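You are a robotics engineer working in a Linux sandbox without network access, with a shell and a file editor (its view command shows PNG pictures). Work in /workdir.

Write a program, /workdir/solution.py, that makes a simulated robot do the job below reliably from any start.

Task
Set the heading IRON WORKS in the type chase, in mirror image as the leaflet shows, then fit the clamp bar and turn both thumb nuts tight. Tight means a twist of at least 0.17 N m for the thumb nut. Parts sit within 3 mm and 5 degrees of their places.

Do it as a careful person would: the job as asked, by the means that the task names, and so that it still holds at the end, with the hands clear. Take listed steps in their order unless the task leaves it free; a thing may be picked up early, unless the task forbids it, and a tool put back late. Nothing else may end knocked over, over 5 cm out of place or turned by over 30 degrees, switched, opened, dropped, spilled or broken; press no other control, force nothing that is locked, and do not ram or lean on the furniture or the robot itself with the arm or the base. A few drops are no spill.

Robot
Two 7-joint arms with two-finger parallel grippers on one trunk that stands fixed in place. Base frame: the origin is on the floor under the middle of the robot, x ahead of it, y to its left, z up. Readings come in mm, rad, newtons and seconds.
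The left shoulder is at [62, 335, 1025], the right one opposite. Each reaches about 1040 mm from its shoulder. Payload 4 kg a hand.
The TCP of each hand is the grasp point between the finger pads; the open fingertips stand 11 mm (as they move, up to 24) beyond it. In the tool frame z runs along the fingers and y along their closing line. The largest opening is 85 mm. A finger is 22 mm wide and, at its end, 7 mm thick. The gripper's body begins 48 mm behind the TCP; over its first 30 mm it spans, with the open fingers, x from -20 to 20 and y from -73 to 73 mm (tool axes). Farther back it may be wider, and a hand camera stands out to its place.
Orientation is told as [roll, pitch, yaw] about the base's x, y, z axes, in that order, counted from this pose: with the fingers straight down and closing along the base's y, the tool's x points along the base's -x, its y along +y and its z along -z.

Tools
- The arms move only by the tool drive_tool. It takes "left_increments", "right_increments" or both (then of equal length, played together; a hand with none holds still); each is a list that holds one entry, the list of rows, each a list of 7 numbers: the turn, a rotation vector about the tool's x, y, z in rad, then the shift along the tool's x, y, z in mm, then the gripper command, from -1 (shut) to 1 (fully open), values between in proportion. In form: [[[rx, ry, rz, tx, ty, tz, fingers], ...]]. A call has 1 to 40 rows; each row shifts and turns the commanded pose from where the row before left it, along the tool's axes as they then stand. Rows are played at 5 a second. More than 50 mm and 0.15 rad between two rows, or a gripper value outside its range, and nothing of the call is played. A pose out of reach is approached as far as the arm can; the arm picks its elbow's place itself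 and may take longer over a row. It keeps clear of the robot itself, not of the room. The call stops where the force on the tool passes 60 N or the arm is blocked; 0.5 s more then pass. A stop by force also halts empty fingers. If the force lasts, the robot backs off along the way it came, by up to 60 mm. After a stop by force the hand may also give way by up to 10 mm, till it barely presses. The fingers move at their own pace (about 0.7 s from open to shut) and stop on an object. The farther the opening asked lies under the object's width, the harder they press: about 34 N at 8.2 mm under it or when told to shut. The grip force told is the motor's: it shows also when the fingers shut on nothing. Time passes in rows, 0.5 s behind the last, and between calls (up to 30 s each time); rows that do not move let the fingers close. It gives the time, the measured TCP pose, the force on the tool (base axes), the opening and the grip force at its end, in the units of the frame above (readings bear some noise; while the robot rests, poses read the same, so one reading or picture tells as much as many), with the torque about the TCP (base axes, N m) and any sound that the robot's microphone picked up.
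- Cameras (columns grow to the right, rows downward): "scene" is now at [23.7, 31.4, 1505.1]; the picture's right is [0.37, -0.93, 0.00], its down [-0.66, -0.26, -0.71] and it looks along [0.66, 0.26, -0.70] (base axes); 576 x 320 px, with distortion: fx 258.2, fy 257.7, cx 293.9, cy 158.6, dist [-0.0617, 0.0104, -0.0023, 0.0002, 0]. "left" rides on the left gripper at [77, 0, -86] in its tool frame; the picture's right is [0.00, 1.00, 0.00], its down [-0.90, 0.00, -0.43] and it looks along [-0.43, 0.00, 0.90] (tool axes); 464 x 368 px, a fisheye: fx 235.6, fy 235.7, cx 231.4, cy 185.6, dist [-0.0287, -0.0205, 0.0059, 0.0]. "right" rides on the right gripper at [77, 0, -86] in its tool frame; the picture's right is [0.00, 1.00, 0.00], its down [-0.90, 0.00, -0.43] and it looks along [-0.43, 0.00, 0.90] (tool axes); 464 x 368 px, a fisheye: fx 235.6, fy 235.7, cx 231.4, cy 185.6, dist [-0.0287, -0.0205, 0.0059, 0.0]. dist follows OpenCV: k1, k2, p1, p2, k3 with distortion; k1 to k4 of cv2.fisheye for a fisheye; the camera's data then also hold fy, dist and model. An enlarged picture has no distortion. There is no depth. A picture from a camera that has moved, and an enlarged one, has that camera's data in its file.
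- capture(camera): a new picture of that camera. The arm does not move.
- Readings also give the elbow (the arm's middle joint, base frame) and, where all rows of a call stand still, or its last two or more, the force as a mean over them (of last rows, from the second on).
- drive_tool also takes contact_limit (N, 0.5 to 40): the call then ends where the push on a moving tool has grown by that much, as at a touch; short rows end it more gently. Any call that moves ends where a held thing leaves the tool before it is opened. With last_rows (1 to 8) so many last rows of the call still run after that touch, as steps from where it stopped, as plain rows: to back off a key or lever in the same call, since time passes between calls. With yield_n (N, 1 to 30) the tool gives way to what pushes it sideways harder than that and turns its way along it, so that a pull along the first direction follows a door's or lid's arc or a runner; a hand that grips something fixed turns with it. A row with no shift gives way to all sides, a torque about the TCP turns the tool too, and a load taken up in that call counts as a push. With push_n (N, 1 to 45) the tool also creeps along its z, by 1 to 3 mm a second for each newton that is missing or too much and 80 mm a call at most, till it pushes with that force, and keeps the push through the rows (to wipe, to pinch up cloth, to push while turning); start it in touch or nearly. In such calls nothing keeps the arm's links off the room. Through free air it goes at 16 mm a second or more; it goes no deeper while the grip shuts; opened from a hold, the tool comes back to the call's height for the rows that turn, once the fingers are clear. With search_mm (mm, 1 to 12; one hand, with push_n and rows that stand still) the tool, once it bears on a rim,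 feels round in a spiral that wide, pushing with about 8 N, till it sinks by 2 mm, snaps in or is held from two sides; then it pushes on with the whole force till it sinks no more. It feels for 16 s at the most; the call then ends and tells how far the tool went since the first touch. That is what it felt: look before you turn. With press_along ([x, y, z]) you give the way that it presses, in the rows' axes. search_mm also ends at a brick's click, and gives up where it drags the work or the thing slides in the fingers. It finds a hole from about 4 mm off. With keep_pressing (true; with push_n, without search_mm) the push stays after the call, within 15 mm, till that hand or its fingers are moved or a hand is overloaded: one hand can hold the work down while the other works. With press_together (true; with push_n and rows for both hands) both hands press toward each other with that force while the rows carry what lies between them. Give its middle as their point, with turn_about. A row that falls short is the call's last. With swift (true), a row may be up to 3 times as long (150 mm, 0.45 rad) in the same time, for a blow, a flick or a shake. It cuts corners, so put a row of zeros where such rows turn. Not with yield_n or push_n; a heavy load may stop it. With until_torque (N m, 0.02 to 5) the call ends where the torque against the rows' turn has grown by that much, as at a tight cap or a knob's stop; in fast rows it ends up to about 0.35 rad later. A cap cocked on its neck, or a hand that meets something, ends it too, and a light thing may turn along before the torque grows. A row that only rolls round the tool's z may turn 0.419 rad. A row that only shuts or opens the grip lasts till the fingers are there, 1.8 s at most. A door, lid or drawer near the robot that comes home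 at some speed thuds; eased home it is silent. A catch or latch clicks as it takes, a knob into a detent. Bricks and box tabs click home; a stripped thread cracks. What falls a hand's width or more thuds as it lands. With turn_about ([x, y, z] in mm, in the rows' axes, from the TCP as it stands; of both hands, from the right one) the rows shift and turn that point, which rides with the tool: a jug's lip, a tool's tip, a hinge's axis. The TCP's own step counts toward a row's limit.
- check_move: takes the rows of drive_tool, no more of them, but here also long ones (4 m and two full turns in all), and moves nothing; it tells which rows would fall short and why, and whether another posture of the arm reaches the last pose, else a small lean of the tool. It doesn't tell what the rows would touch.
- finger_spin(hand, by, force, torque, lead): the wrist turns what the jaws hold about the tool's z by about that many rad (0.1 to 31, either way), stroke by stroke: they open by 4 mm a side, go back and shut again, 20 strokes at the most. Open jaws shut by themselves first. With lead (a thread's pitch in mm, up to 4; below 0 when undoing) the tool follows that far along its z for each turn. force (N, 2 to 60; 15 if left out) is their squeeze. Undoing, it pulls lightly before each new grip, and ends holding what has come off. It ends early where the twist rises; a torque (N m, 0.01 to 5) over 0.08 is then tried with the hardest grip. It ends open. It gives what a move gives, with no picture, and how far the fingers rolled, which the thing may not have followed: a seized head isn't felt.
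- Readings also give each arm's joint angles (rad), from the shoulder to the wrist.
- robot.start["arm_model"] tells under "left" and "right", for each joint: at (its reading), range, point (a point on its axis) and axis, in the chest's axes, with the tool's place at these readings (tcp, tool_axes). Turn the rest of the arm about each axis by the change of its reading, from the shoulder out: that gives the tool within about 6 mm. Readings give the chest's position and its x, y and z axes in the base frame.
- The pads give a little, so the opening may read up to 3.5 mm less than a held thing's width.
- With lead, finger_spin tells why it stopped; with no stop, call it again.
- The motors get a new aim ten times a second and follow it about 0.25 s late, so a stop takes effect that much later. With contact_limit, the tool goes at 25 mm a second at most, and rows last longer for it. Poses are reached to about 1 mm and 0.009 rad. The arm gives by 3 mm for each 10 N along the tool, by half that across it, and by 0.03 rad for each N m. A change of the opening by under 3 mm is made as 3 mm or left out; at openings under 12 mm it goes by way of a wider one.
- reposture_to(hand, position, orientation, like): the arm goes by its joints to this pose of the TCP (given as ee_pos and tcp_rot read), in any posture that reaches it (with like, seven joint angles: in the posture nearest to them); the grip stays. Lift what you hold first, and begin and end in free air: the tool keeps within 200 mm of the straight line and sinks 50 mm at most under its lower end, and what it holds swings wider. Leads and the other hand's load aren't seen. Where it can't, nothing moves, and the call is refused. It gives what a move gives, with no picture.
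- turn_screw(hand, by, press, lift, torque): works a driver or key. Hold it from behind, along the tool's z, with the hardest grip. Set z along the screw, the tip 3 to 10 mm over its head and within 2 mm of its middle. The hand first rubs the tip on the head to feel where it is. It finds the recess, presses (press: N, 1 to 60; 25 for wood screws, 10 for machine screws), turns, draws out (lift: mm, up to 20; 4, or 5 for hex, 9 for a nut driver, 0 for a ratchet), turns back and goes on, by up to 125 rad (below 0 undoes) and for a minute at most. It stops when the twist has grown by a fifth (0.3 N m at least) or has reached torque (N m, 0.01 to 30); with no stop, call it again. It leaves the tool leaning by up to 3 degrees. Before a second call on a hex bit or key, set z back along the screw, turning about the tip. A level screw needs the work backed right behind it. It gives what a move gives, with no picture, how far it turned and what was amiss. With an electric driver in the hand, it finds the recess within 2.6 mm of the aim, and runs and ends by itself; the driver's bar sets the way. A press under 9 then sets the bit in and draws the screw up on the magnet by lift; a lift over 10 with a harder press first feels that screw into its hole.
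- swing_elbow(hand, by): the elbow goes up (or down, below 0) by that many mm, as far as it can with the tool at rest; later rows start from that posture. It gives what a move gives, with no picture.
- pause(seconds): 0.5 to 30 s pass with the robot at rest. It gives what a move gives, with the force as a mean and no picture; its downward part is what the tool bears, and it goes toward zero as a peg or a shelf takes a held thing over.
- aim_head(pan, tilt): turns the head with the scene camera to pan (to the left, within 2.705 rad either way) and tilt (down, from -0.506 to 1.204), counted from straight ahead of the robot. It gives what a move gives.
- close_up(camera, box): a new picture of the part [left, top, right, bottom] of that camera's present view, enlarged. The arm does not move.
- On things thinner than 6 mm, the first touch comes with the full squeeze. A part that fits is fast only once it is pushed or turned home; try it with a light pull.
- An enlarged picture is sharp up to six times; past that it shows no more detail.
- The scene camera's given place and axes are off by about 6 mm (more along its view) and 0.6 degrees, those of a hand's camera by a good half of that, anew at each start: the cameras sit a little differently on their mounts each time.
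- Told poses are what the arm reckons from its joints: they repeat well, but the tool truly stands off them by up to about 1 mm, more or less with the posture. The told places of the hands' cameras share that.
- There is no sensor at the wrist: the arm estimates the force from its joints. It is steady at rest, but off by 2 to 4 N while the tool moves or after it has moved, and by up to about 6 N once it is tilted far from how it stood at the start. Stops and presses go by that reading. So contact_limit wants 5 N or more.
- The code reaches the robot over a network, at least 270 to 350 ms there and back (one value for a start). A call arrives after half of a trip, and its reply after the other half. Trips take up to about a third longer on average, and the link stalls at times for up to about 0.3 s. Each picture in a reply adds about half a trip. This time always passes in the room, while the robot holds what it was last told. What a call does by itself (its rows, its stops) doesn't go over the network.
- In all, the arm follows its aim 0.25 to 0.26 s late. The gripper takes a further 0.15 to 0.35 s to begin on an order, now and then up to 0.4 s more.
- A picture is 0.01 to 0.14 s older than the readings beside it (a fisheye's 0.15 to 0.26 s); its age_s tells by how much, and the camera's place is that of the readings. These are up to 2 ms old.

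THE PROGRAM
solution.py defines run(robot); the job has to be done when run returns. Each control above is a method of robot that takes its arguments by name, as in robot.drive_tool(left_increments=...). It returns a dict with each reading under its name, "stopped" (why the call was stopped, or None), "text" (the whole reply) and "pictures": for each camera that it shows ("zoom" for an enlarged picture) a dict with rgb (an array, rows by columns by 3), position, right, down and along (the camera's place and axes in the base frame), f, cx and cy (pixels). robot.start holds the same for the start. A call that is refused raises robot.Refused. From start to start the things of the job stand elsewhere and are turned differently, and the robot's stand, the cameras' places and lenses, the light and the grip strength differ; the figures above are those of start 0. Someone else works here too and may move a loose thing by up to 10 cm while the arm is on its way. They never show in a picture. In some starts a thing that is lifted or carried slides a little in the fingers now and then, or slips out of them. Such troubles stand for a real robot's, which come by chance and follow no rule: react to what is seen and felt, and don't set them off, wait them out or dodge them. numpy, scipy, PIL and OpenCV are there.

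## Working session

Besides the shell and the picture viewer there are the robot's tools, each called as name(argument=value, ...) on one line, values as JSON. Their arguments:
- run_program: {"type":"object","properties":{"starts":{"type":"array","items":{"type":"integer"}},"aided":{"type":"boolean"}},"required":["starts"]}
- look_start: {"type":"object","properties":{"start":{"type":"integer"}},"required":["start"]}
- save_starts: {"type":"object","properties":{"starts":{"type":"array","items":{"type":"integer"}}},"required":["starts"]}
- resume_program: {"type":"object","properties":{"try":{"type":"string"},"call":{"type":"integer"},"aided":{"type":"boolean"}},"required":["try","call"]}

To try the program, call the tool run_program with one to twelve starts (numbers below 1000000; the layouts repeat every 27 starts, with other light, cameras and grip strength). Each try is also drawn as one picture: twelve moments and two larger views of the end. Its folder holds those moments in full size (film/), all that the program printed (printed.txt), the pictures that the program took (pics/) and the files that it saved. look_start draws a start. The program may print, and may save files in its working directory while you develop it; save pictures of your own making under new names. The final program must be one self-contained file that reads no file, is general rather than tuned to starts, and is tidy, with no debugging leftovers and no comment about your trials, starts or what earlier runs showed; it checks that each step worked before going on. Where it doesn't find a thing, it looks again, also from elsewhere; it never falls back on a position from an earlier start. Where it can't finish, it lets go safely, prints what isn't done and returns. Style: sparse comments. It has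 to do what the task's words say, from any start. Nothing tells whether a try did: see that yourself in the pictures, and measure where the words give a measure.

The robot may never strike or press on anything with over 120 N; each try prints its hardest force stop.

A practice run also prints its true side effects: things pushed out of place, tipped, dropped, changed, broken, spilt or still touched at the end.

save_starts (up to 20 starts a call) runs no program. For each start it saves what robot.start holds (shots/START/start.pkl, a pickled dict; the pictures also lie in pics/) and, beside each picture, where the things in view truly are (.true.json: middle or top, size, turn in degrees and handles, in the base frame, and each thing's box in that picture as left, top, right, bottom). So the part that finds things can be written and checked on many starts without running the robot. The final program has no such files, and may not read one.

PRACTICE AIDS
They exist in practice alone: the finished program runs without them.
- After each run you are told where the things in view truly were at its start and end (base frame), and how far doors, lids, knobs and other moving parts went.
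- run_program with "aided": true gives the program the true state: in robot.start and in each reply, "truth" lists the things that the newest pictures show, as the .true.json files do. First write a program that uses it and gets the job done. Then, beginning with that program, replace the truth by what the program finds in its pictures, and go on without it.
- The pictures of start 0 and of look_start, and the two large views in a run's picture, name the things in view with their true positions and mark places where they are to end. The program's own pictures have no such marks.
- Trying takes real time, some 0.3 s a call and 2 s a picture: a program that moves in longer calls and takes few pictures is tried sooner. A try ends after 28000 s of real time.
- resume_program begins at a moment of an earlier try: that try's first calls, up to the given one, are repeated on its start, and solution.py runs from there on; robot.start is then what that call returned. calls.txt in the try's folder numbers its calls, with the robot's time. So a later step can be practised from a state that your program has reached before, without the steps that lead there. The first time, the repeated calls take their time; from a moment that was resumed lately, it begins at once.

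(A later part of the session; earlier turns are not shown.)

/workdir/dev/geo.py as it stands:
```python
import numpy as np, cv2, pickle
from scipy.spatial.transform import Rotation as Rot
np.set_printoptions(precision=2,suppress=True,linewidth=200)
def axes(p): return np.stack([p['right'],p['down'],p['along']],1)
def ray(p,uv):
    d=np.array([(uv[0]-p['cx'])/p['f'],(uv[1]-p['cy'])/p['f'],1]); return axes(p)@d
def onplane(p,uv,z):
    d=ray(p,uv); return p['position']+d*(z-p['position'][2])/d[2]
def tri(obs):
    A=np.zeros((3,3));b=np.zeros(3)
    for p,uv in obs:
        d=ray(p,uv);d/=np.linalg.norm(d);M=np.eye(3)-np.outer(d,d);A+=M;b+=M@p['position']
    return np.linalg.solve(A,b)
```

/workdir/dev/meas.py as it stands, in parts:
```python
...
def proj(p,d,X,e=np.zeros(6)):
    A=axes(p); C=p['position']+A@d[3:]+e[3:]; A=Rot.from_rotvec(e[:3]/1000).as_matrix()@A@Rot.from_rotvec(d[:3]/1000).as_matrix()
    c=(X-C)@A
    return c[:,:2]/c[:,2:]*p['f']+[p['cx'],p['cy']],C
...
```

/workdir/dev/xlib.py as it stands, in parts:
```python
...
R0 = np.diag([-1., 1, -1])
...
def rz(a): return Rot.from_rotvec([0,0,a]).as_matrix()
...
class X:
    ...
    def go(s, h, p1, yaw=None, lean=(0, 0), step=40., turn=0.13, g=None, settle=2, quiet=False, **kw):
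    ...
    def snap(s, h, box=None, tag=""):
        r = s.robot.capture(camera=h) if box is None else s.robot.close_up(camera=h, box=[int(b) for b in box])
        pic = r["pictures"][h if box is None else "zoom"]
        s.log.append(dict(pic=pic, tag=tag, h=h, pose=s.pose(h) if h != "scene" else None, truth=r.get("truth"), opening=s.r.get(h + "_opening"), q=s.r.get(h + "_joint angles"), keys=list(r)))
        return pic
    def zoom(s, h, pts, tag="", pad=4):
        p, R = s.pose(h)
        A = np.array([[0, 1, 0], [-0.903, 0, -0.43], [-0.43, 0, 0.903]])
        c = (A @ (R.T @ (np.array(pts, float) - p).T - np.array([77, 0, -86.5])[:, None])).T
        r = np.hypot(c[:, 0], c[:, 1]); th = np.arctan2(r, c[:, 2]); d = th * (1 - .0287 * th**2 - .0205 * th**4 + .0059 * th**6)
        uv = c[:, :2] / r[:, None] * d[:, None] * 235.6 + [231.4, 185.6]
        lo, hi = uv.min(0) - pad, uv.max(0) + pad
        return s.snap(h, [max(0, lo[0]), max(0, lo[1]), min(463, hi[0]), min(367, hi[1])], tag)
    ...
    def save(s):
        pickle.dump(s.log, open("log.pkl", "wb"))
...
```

run_program(starts=[18])

```text
start 18: the program ran to its end; ended at 64 s after 35 calls; force stops 0; side effects: none; picture: runs/008_start18/film.png
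truly, at the start (base frame, mm): type chase middle [720.0, 246.0, 755.0], turned -90.0 degrees; spacing block middle [543.0, 452.0, 749.0], turned -163.0 degrees; letter i block middle [633.0, 282.0, 752.0], turned 90.0 degrees; letter r block middle [707.0, 406.0, 752.0], turned -36.0 degrees; letter o block middle [678.0, -79.0, 752.0], turned 144.0 degrees; letter n block middle [654.0, 504.0, 752.0], turned 26.0 degrees; spacing block middle [625.0, 378.0, 749.0], turned -141.0 degrees; letter w block middle [607.0, 187.0, 752.0], turned -164.0 degrees; letter o block middle [719.0, 648.0, 752.0], turned 45.0 degrees; letter r block middle [571.0, 540.0, 752.0], turned -157.0 degrees; letter k block middle [554.0, -189.0, 752.0], turned -4.0 degrees; letter s block middle [582.0, 259.0, 752.0], turned 63.0 degrees; clamp bar middle [646.0, 11.0, 745.0], turned -142.0 degrees; thumb nut middle [866.0, 275.0, 746.0], turned 162.0 degrees; thumb nut middle [760.0, -163.0, 746.0], turned 85.0 degrees; letter e block middle [690.0, 560.0, 752.0], turned -90.0 degrees
truly, at the end (base frame, mm): type chase middle [720.0, 246.0, 755.0], turned -90.0 degrees; spacing block middle [543.0, 452.0, 749.0], turned -163.0 degrees; letter i block middle [633.0, 282.0, 752.0], turned 90.0 degrees; letter r block middle [707.0, 406.0, 752.0], turned -36.0 degrees; letter o block middle [678.0, -79.0, 752.0], turned 144.0 degrees; letter n block middle [654.0, 504.0, 752.0], turned 26.0 degrees; spacing block middle [625.0, 378.0, 749.0], turned -141.0 degrees; letter w block middle [607.0, 187.0, 752.0], turned -164.0 degrees; letter o block middle [719.0, 648.0, 752.0], turned 45.0 degrees; letter r block middle [571.0, 540.0, 752.0], turned -157.0 degrees; letter k block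 middle [554.0, -189.0, 752.0], turned -4.0 degrees; letter s block middle [582.0, 259.0, 752.0], turned 63.0 degrees; clamp bar middle [646.0, 11.0, 745.0], turned -142.0 degrees; thumb nut middle [866.0, 275.0, 746.0], turned 162.0 degrees; thumb nut middle [760.0, -163.0, 746.0], turned 85.0 degrees; letter e block middle [690.0, 560.0, 752.0], turned -90.0 degrees
-1.742] t 3.7
go right [ 500. -120.  980.] -1.0 err [ 0.2 -0.2 -0.1] [1.74 4.69 0.01] None F [0.0, 0.1, -0.9] T [-0.06, 0.17, 0.08] op 85.3 0.1 q [0.614, 0.482, 0.272, 1.454, -0.134, 1.229, 1.817] t 6.5
go right [ 500. -120.  980.] -4.71 err [-0.1  0.1  0.6] [0.  0.  3.2] None F [0.3, 0.8, 1.0] T [0.01, 0.03, 0.12] op 85.3 0.0 q [1.103, 0.693, 1.192, 1.477, -0.644, 1.407, -1.456] t 13.5
go right [500. -20. 930.] -4.71 err [-0.2  0.2  0.9] [0.   3.01 4.52] None F [-1.8, 0.7, 0.2] T [0.01, 0.06, -0.03] op 85.3 0.1 q [0.476, 0.815, 0.621, 1.888, -1.578, 1.559, -0.55] t 16.5
grip 85 85.3 0.1 [-0.2, -0.9, -0.5] None
grip 45 45.1 0.0 [0.0, -1.7, -0.3] None
grip 30 30.5 0.0 [-0.6, -0.6, 0.0] None
grip 0 0.0 20.8 [-0.6, -0.6, 0.0] None
go left [500. 200. 930.] -3.14 err [ 0.9 -0.4  0.5] [-0.    2.    0.41] None F [0.1, -0.4, -0.4] T [0.06, -0.1, -0.06] op 0.0 21.1 q [0.202, 0.473, -0.12, 1.635, 0.063, 1.038, -0.342] t 29.8
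grip 30 30.0 0.1 [0.2, -0.4, -0.4] None
go right [ 500. -120.  980.] -4.71 err [ 0.3 -0.1  0. ] [-1.99 -4.01  7.21] None F [-0.2, 0.2, -1.2] T [-0.01, -0.01, 0.01] op 85.3 0.1 q [1.094, 0.677, 1.162, 1.478, -0.623, 1.389, -1.468] t 35.6
go right [ 350. -500. 1060.] -3.14 err [ 0.9 -0.3  1. ] [-0.99 -3.    3.59] None F [0.4, 0.9, 0.7] T [-0.04, 0.25, 0.02] op 85.3 0.1 q [0.293, 0.077, 0.902, 1.758, -0.061, 1.333, 0.625] t 39.4
go left [600. 250. 950.] -1.57 err [ 0.3  0.7 -0.5] [-2.  -0.   3.8] None F [-0.6, -0.7, -0.9] T [0.08, -0.07, -0.04] op 85.3 0.1 q [0.3, 0.641, 0.286, 1.283, -0.182, 1.243, -1.583] t 43.2
go left [620. 700. 950.] -0.02 err [-0.2  0.1  0.5] [ 2.   -0.05 -0.63] None F [0.3, -1.3, 0.0] T [0.24, 0.02, -0.04] op 85.3 0.0 q [-0.443, 1.031, 0.609, 0.539, -0.513, 1.649, -2.377] t 46.9
go left [620. 450. 950.] -0.4 err [0.  0.2 0. ] [-0.77 -1.85  3.46] None F [-0.4, -1.3, 0.3] T [0.25, -0.26, 0.04] op 85.3 0.1 q [0.065, 0.735, 0.569, 1.173, -0.382, 1.335, -2.276] t 49.9
go left [620. 200. 950.] -0.84 err [-0.3  0.5 -0.3] [ 0.89  3.49 -1.44] None F [-0.2, -1.8, -0.1] T [0.42, -0.14, -0.08] op 85.3 0.0 q [0.454, 0.728, 0.463, 1.154, -0.311, 1.33, -2.323] t 53.2
go left [620. -50. 950.] -1.2 err [0.5 0.7 0. ] [ 0.36 -0.93  0.29] None F [0.6, -0.4, -0.4] T [0.17, 0.05, 0.03] op 85.3 0.0 q [0.67, 1.044, 0.368, 0.468, -0.318, 1.656, -2.445] t 56.2
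go left [ 400.  600. 1050.] -0.5 err [-1.2 -0.2  0.9] [-4.47  0.16 -1.  ] None F [0.8, -1.7, -0.1] T [0.31, 0.19, -0.1] op 85.3 0.0 q [-0.15, 0.351, 0.756, 1.496, -0.244, 1.393, -1.721] t 61.6
```

```bash
cd /workdir; cat > dev/m3.py <<'E'
import sys; sys.path.insert(0,'dev')
from meas import *
L=pickle.load(open('runs/008_start18/log.pkl','rb'))
S=[e for e in L if e['tag']=='sidez']
T=[]
for e in (S[1],S[2],S[4]):
    p,R=e['left']; sc=6 if e is not S[4] else 3
    u,v=np.meshgrid((np.arange(660)-329.5)/sc,(np.arange(660)-500)/sc)
    loc=np.stack([0*u,u,v] if e is not S[4] else [u,0*u,v],-1).reshape(-1,3)
    uv=proj(e['pic'],np.zeros(6),loc@R.T+p)[0].reshape(660,660,2).astype(np.float32)
    im=(255*(cv2.remap(e['pic']['rgb'],uv[...,0],uv[...,1],cv2.INTER_CUBIC)/255)**.55).astype(np.uint8)
    for k in range(-200,200,10):
        for j in range(-200,200,10): cv2.circle(im,(330+k*sc,500+j*sc),1,(255,0,0) if k*j==0 else (0,255,0),-1)
    T.append(im); print(e['lop'])
cv2.imwrite('v.png',np.hstack(T)[...,::-1])
O=[e['pic']['rgb'] for e in L if e['tag']=='obs']
Z=cv2.resize(L[-1]['pic']['rgb'],(928,516))
cv2.imwrite('v2.png',np.vstack([np.hstack(O),np.hstack([Z,cv2.resize(L[-2]['pic']['rgb'],(928,516))])])[...,::-1])
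E
python3 dev/m3.py
```

```text
45.1
30.5
30.0
```

View /workdir/v.png

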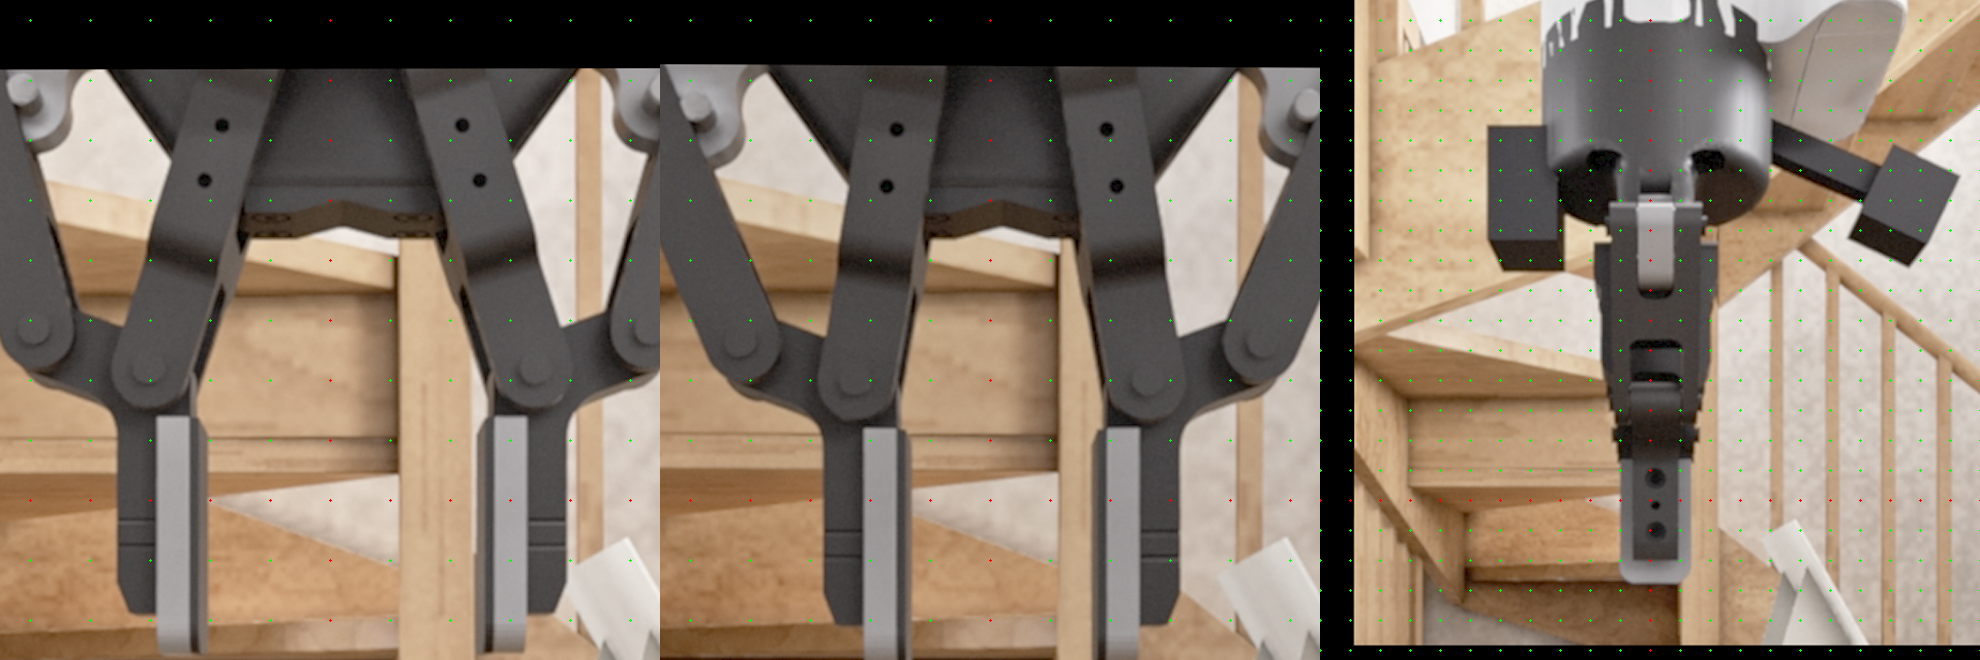

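View /workdir/v2.png

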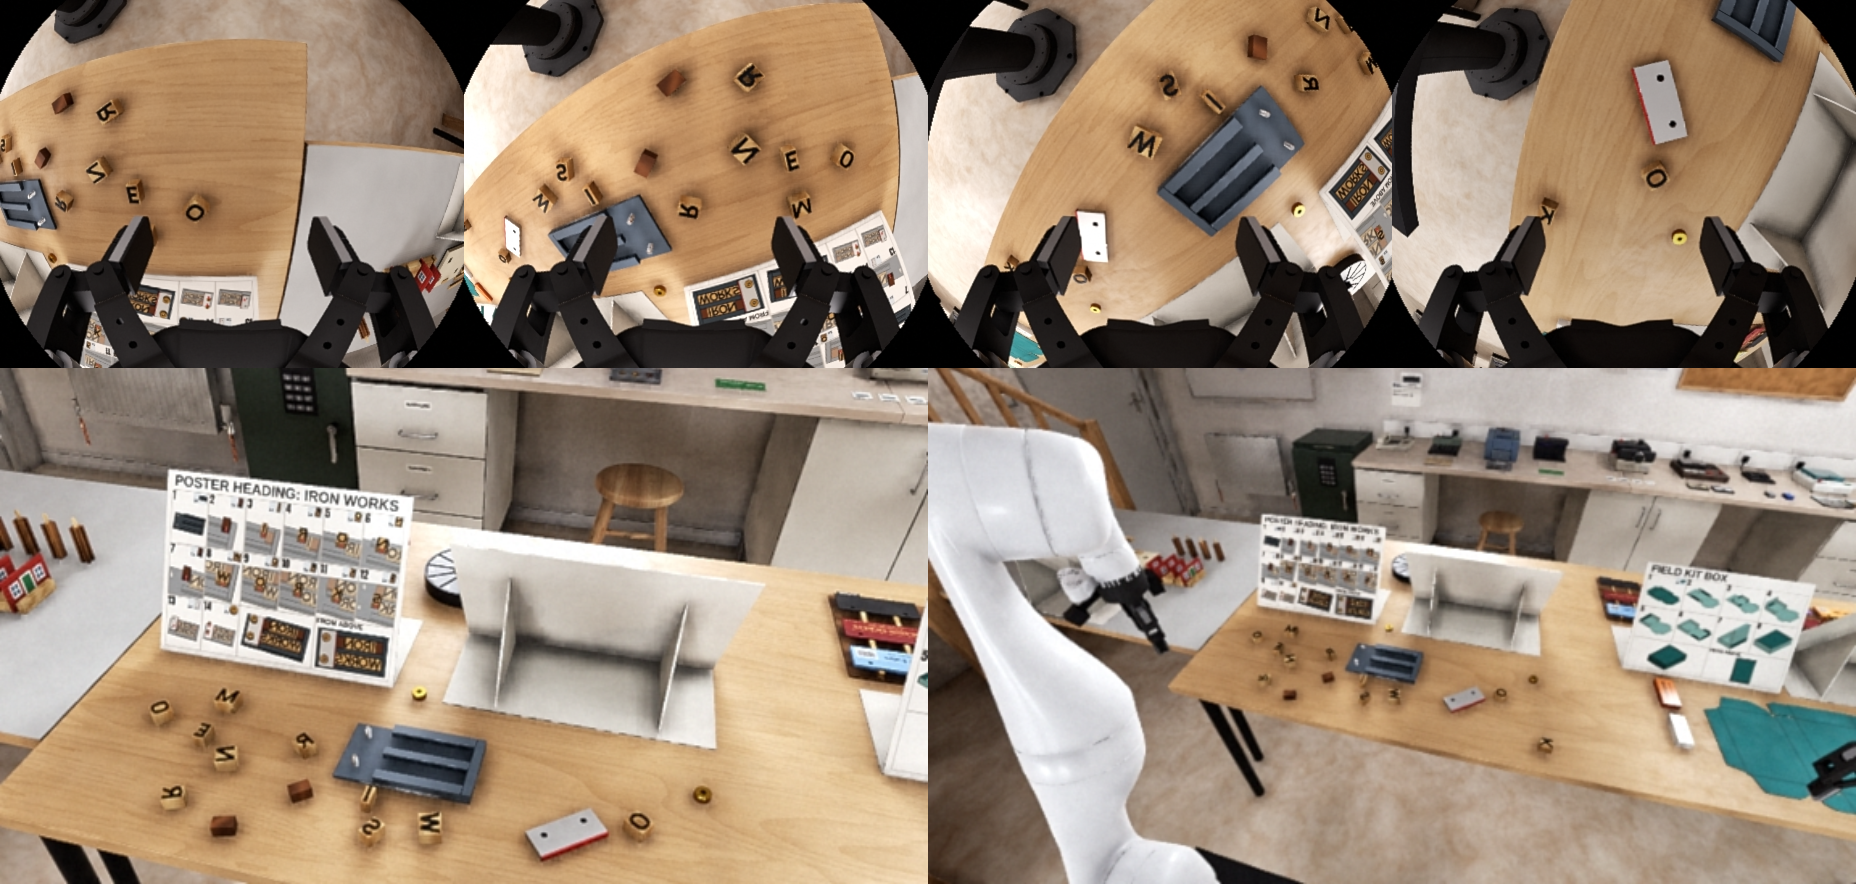

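```bash
cd /workdir; python3 - <<'E'
import sys; sys.path.insert(0,'dev')
from geo import *
L=pickle.load(open('runs/008_start18/log.pkl','rb'))
p=L[-1]['pic']; k=576/928
for n,uv,z in [('l1 bl',(162,648),740),('l1 br',(395,687),740),('l1 tl',(169,470),1006),('l1 tr',(412,496),1006),('foot l',(444,702),740),('foot r',(716,747),740),('l2 tl',(453,538),1006),('l2 tr',(764,585),1006),('nut',(419,692),752),('l2 base r',(714,672),740),('kit',(882,775),740),('edge',(0,800),740)]:
    print(n,onplane(p,(uv[0]*k,(uv[1]-368)*320/516),z))
E
cat dev/xlib.py > solution.py; cat >> solution.py <<'E'

def run(robot):
    x = X(robot)
    if x.r["right_joint angles"][6] < 0: x.yaw["right"] -= 2 * np.pi
    else: x.go("right", [380, -420, 1060], -1.2, quiet=True, step=48, turn=0.145)
    x.log.append(dict(tag="start", pic=None, start={k: v for k, v in robot.start.items()}))
    for y in (570, 350, 130, -90):
        t = np.array([690., y, 755])
        az = np.arctan2(y - 335, 560)
        cam = np.array([62, 335, 0]) + rz(az) @ [min(560, np.hypot(y - 335, 560)), 0, 1130]
        yaw = az - 0.5
        x.go("left", cam - rz(yaw) @ R0 @ [77, 0, -86.5], yaw, quiet=True, step=48, turn=0.145, g=1)
        x.zoom("left", [t + rz(yaw) @ d for d in ([-195, 0, 0], [195, 0, 0], [0, 195, 0], [0, -195, 0])], "survey", pad=0)
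    x.snap("left", [131, 180, 331, 300], "fing")
    x.save()
E
```

```text
l1 bl [894.92 753.7  740.  ]
l1 br [894.54 324.74 740.  ]
l1 tl [1040.38  753.03 1006.  ]
l1 tr [1046.77  331.96 1006.  ]
foot l [878.29 237.27 740.  ]
foot r [ 880.17 -183.64  740.  ]
l2 tl [ 931.84  237.69 1006.  ]
l2 tr [ 910.36 -182.45 1006.  ]
nut [878.74 278.91 752.  ]
l2 base r [1064.95 -186.04  740.  ]
kit [ 880.06 -413.74  740.  ]
edge [526.34 785.51 740.  ]
```

run_program(starts=[0,16,15,12], aided=true)

```text
start 0: the program ran to its end; ended at 14 s after 10 calls; force stops 0; side effects: none; picture: runs/009_start0/film.png
truly, at the start (base frame, mm): type chase middle [728.0, 260.0, 755.0], turned -93.0 degrees; spacing block middle [608.0, -182.0, 749.0], turned 52.0 degrees; letter i block middle [795.0, 419.0, 752.0], turned 180.0 degrees; letter r block middle [836.0, 339.0, 752.0], turned 110.0 degrees; letter o block middle [670.0, -93.0, 752.0], turned 45.0 degrees; letter n block middle [622.0, 582.0, 752.0], turned -44.0 degrees; spacing block middle [547.0, 389.0, 749.0], turned -17.0 degrees; letter w block middle [814.0, 82.0, 752.0], turned -60.0 degrees; letter o block middle [557.0, 306.0, 752.0], turned -17.0 degrees; letter r block middle [671.0, 414.0, 752.0], turned -118.0 degrees; letter k block middle [604.0, 218.0, 752.0], turned 41.0 degrees; letter s block middle [629.0, 156.0, 752.0], turned 85.0 degrees; clamp bar middle [689.0, 9.0, 745.0], turned -10.0 degrees; thumb nut middle [604.0, 354.0, 746.0], turned 87.0 degrees; thumb nut middle [631.0, 94.0, 746.0], turned -62.0 degrees; letter e block middle [690.0, 560.0, 752.0], turned -90.0 degrees
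truly, at the end (base frame, mm): type chase middle [728.0, 260.0, 755.0], turned -93.0 degrees; spacing block middle [608.0, -182.0, 749.0], turned 52.0 degrees; letter i block middle [795.0, 419.0, 752.0], turned 180.0 degrees; letter r block middle [836.0, 339.0, 752.0], turned 110.0 degrees; letter o block middle [670.0, -93.0, 752.0], turned 45.0 degrees; letter n block middle [622.0, 582.0, 752.0], turned -44.0 degrees; spacing block middle [547.0, 389.0, 749.0], turned -17.0 degrees; letter w block middle [814.0, 82.0, 752.0], turned -60.0 degrees; letter o block middle [557.0, 306.0, 752.0], turned -17.0 degrees; letter r block middle [671.0, 414.0, 752.0], turned -118.0 degrees; letter k block middle [604.0, 218.0, 752.0], turned 41.0 degrees; letter s block middle [629.0, 156.0, 752.0], turned 85.0 degrees; clamp bar middle [689.0, 9.0, 745.0], turned -10.0 degrees; thumb nut middle [604.0, 354.0, 746.0], turned 87.0 degrees; thumb nut middle [631.0, 94.0, 746.0], turned -62.0 degrees; chalk pack middle [670.0, -515.0, 750.0], turned 0.0 degrees

start 16: the program ran to its end; ended at 14 s after 10 calls; force stops 0; side effects: none; picture: runs/009_start16/film.png
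truly, at the start (base frame, mm): type chase middle [691.0, 238.0, 755.0], turned -97.0 degrees; spacing block middle [551.0, -27.0, 749.0], turned 157.0 degrees; letter i block middle [627.0, 546.0, 752.0], turned -137.0 degrees; letter r block middle [813.0, 311.0, 752.0], turned 97.0 degrees; letter o block middle [556.0, 127.0, 752.0], turned -84.0 degrees; letter n block middle [604.0, 466.0, 752.0], turned 151.0 degrees; spacing block middle [733.0, 484.0, 749.0], turned -158.0 degrees; letter w block middle [572.0, 226.0, 752.0], turned 107.0 degrees; letter o block middle [669.0, 394.0, 752.0], turned -22.0 degrees; letter r block middle [760.0, 397.0, 752.0], turned -32.0 degrees; letter k block middle [583.0, 295.0, 752.0], turned 28.0 degrees; letter s block middle [536.0, 475.0, 752.0], turned -15.0 degrees; clamp bar middle [580.0, -152.0, 745.0], turned 167.0 degrees; thumb nut middle [633.0, 89.0, 746.0], turned -20.0 degrees; thumb nut middle [694.0, -33.0, 746.0], turned -128.0 degrees; letter e block middle [690.0, 560.0, 752.0], turned -90.0 degrees
truly, at the end (base frame, mm): type chase middle [691.0, 238.0, 755.0], turned -97.0 degrees; spacing block middle [551.0, -27.0, 749.0], turned 157.0 degrees; letter i block middle [627.0, 546.0, 752.0], turned -137.0 degrees; letter r block middle [813.0, 311.0, 752.0], turned 97.0 degrees; letter o block middle [556.0, 127.0, 752.0], turned -84.0 degrees; letter n block middle [604.0, 466.0, 752.0], turned 151.0 degrees; spacing block middle [733.0, 484.0, 749.0], turned -158.0 degrees; letter w block middle [572.0, 226.0, 752.0], turned 107.0 degrees; letter o block middle [669.0, 394.0, 752.0], turned -22.0 degrees; letter r block middle [760.0, 397.0, 752.0], turned -32.0 degrees; letter k block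 middle [583.0, 295.0, 752.0], turned 28.0 degrees; letter s block middle [536.0, 475.0, 752.0], turned -15.0 degrees; clamp bar middle [580.0, -152.0, 745.0], turned 167.0 degrees; thumb nut middle [633.0, 89.0, 746.0], turned -20.0 degrees; thumb nut middle [694.0, -33.0, 746.0], turned -128.0 degrees; chalk pack middle [670.0, -515.0, 750.0], turned 0.0 degrees

start 15: the program ran to its end; ended at 15 s after 10 calls; force stops 0; side effects: none; picture: runs/009_start15/film.png
truly, at the start (base frame, mm): type chase middle [731.0, 247.0, 755.0], turned -85.0 degrees; spacing block middle [550.0, 393.0, 749.0], turned -161.0 degrees; letter i block middle [627.0, 505.0, 752.0], turned 154.0 degrees; letter r block middle [580.0, 530.0, 752.0], turned -176.0 degrees; letter o block middle [612.0, 90.0, 752.0], turned -56.0 degrees; letter n block middle [608.0, 428.0, 752.0], turned 157.0 degrees; spacing block middle [548.0, 318.0, 749.0], turned -88.0 degrees; letter w block middle [564.0, 149.0, 752.0], turned 132.0 degrees; letter o block middle [711.0, 692.0, 752.0], turned -80.0 degrees; letter r block middle [630.0, 151.0, 752.0], turned -53.0 degrees; letter k block middle [755.0, 35.0, 752.0], turned -80.0 degrees; letter s block middle [756.0, 464.0, 752.0], turned 153.0 degrees; clamp bar middle [593.0, -37.0, 745.0], turned 2.0 degrees; thumb nut middle [629.0, 279.0, 746.0], turned 24.0 degrees; thumb nut middle [738.0, 83.0, 746.0], turned -13.0 degrees; letter e block middle [690.0, 610.0, 752.0], turned -90.0 degrees
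truly, at the end (base frame, mm): type chase middle [731.0, 247.0, 755.0], turned -85.0 degrees; spacing block middle [550.0, 393.0, 749.0], turned -161.0 degrees; letter i block middle [627.0, 505.0, 752.0], turned 154.0 degrees; letter r block middle [580.0, 530.0, 752.0], turned -176.0 degrees; letter o block middle [612.0, 90.0, 752.0], turned -56.0 degrees; letter n block middle [608.0, 428.0, 752.0], turned 157.0 degrees; spacing block middle [548.0, 318.0, 749.0], turned -88.0 degrees; letter w block middle [564.0, 149.0, 752.0], turned 132.0 degrees; letter o block middle [711.0, 692.0, 752.0], turned -80.0 degrees; letter r block middle [630.0, 151.0, 752.0], turned -53.0 degrees; letter k block middle [755.0, 35.0, 752.0], turned -80.0 degrees; letter s block middle [756.0, 464.0, 752.0], turned 153.0 degrees; clamp bar middle [593.0, -37.0, 745.0], turned 2.0 degrees; thumb nut middle [629.0, 279.0, 746.0], turned 24.0 degrees; thumb nut middle [738.0, 83.0, 746.0], turned -13.0 degrees; chalk pack middle [670.0, -465.0, 750.0], turned 0.0 degrees

start 12: the program ran to its end; ended at 12 s after 9 calls; force stops 0; side effects: none; picture: runs/009_start12/film.png
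truly, at the start (base frame, mm): type chase middle [725.0, 237.0, 755.0], turned -21.0 degrees; spacing block middle [634.0, 23.0, 749.0], turned -2.0 degrees; letter i block middle [549.0, 367.0, 752.0], turned 163.0 degrees; letter r block middle [572.0, 196.0, 752.0], turned 147.0 degrees; letter o block middle [685.0, -183.0, 752.0], turned -105.0 degrees; letter n block middle [707.0, 422.0, 752.0], turned -161.0 degrees; spacing block middle [724.0, 367.0, 749.0], turned 178.0 degrees; letter w block middle [619.0, -138.0, 752.0], turned 174.0 degrees; letter o block middle [512.0, 230.0, 752.0], turned -130.0 degrees; letter r block middle [701.0, 79.0, 752.0], turned -162.0 degrees; letter k block middle [581.0, -5.0, 752.0], turned -24.0 degrees; letter s block middle [734.0, 641.0, 752.0], turned 166.0 degrees; clamp bar middle [726.0, -58.0, 745.0], turned 33.0 degrees; thumb nut middle [642.0, 112.0, 746.0], turned 149.0 degrees; thumb nut middle [813.0, -103.0, 746.0], turned 143.0 degrees; letter e block middle [690.0, 560.0, 752.0], turned -90.0 degrees
truly, at the end (base frame, mm): type chase middle [725.0, 237.0, 755.0], turned -21.0 degrees; spacing block middle [634.0, 23.0, 749.0], turned -2.0 degrees; letter i block middle [549.0, 367.0, 752.0], turned 163.0 degrees; letter r block middle [572.0, 196.0, 752.0], turned 147.0 degrees; letter o block middle [685.0, -183.0, 752.0], turned -105.0 degrees; letter n block middle [707.0, 422.0, 752.0], turned -161.0 degrees; spacing block middle [724.0, 367.0, 749.0], turned 178.0 degrees; letter w block middle [619.0, -138.0, 752.0], turned 174.0 degrees; letter o block middle [512.0, 230.0, 752.0], turned -130.0 degrees; letter r block middle [701.0, 79.0, 752.0], turned -162.0 degrees; letter k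 block middle [581.0, -5.0, 752.0], turned -24.0 degrees; letter s block middle [734.0, 641.0, 752.0], turned 166.0 degrees; clamp bar middle [726.0, -58.0, 745.0], turned 33.0 degrees; thumb nut middle [642.0, 112.0, 746.0], turned 149.0 degrees; thumb nut middle [813.0, -103.0, 746.0], turned 143.0 degrees; chalk pack middle [670.0, -515.0, 750.0], turned 0.0 degrees
```

```bash
cd /workdir; cat > dev/m4.py <<'E'
import sys; sys.path.insert(0,'dev')
from meas import *
rows=[]
for s in (0,16,15):
    L=pickle.load(open(f'runs/009_start{s}/log.pkl','rb'))
    rows.append(np.hstack([e['pic']['rgb'] for e in L if e['tag']=='survey'])); print([e['pic']['f'] for e in L if e['tag']=='survey'])
cv2.imwrite('v.png',np.vstack(rows)[...,::-1])
E
python3 dev/m4.py; cat runs/009_start0/printed.txt
```

```text
[371.9, 322.1, 336.6, 417.0]
[369.6, 321.1, 339.0, 417.0]
[371.9, 321.1, 335.1, 414.2]
```

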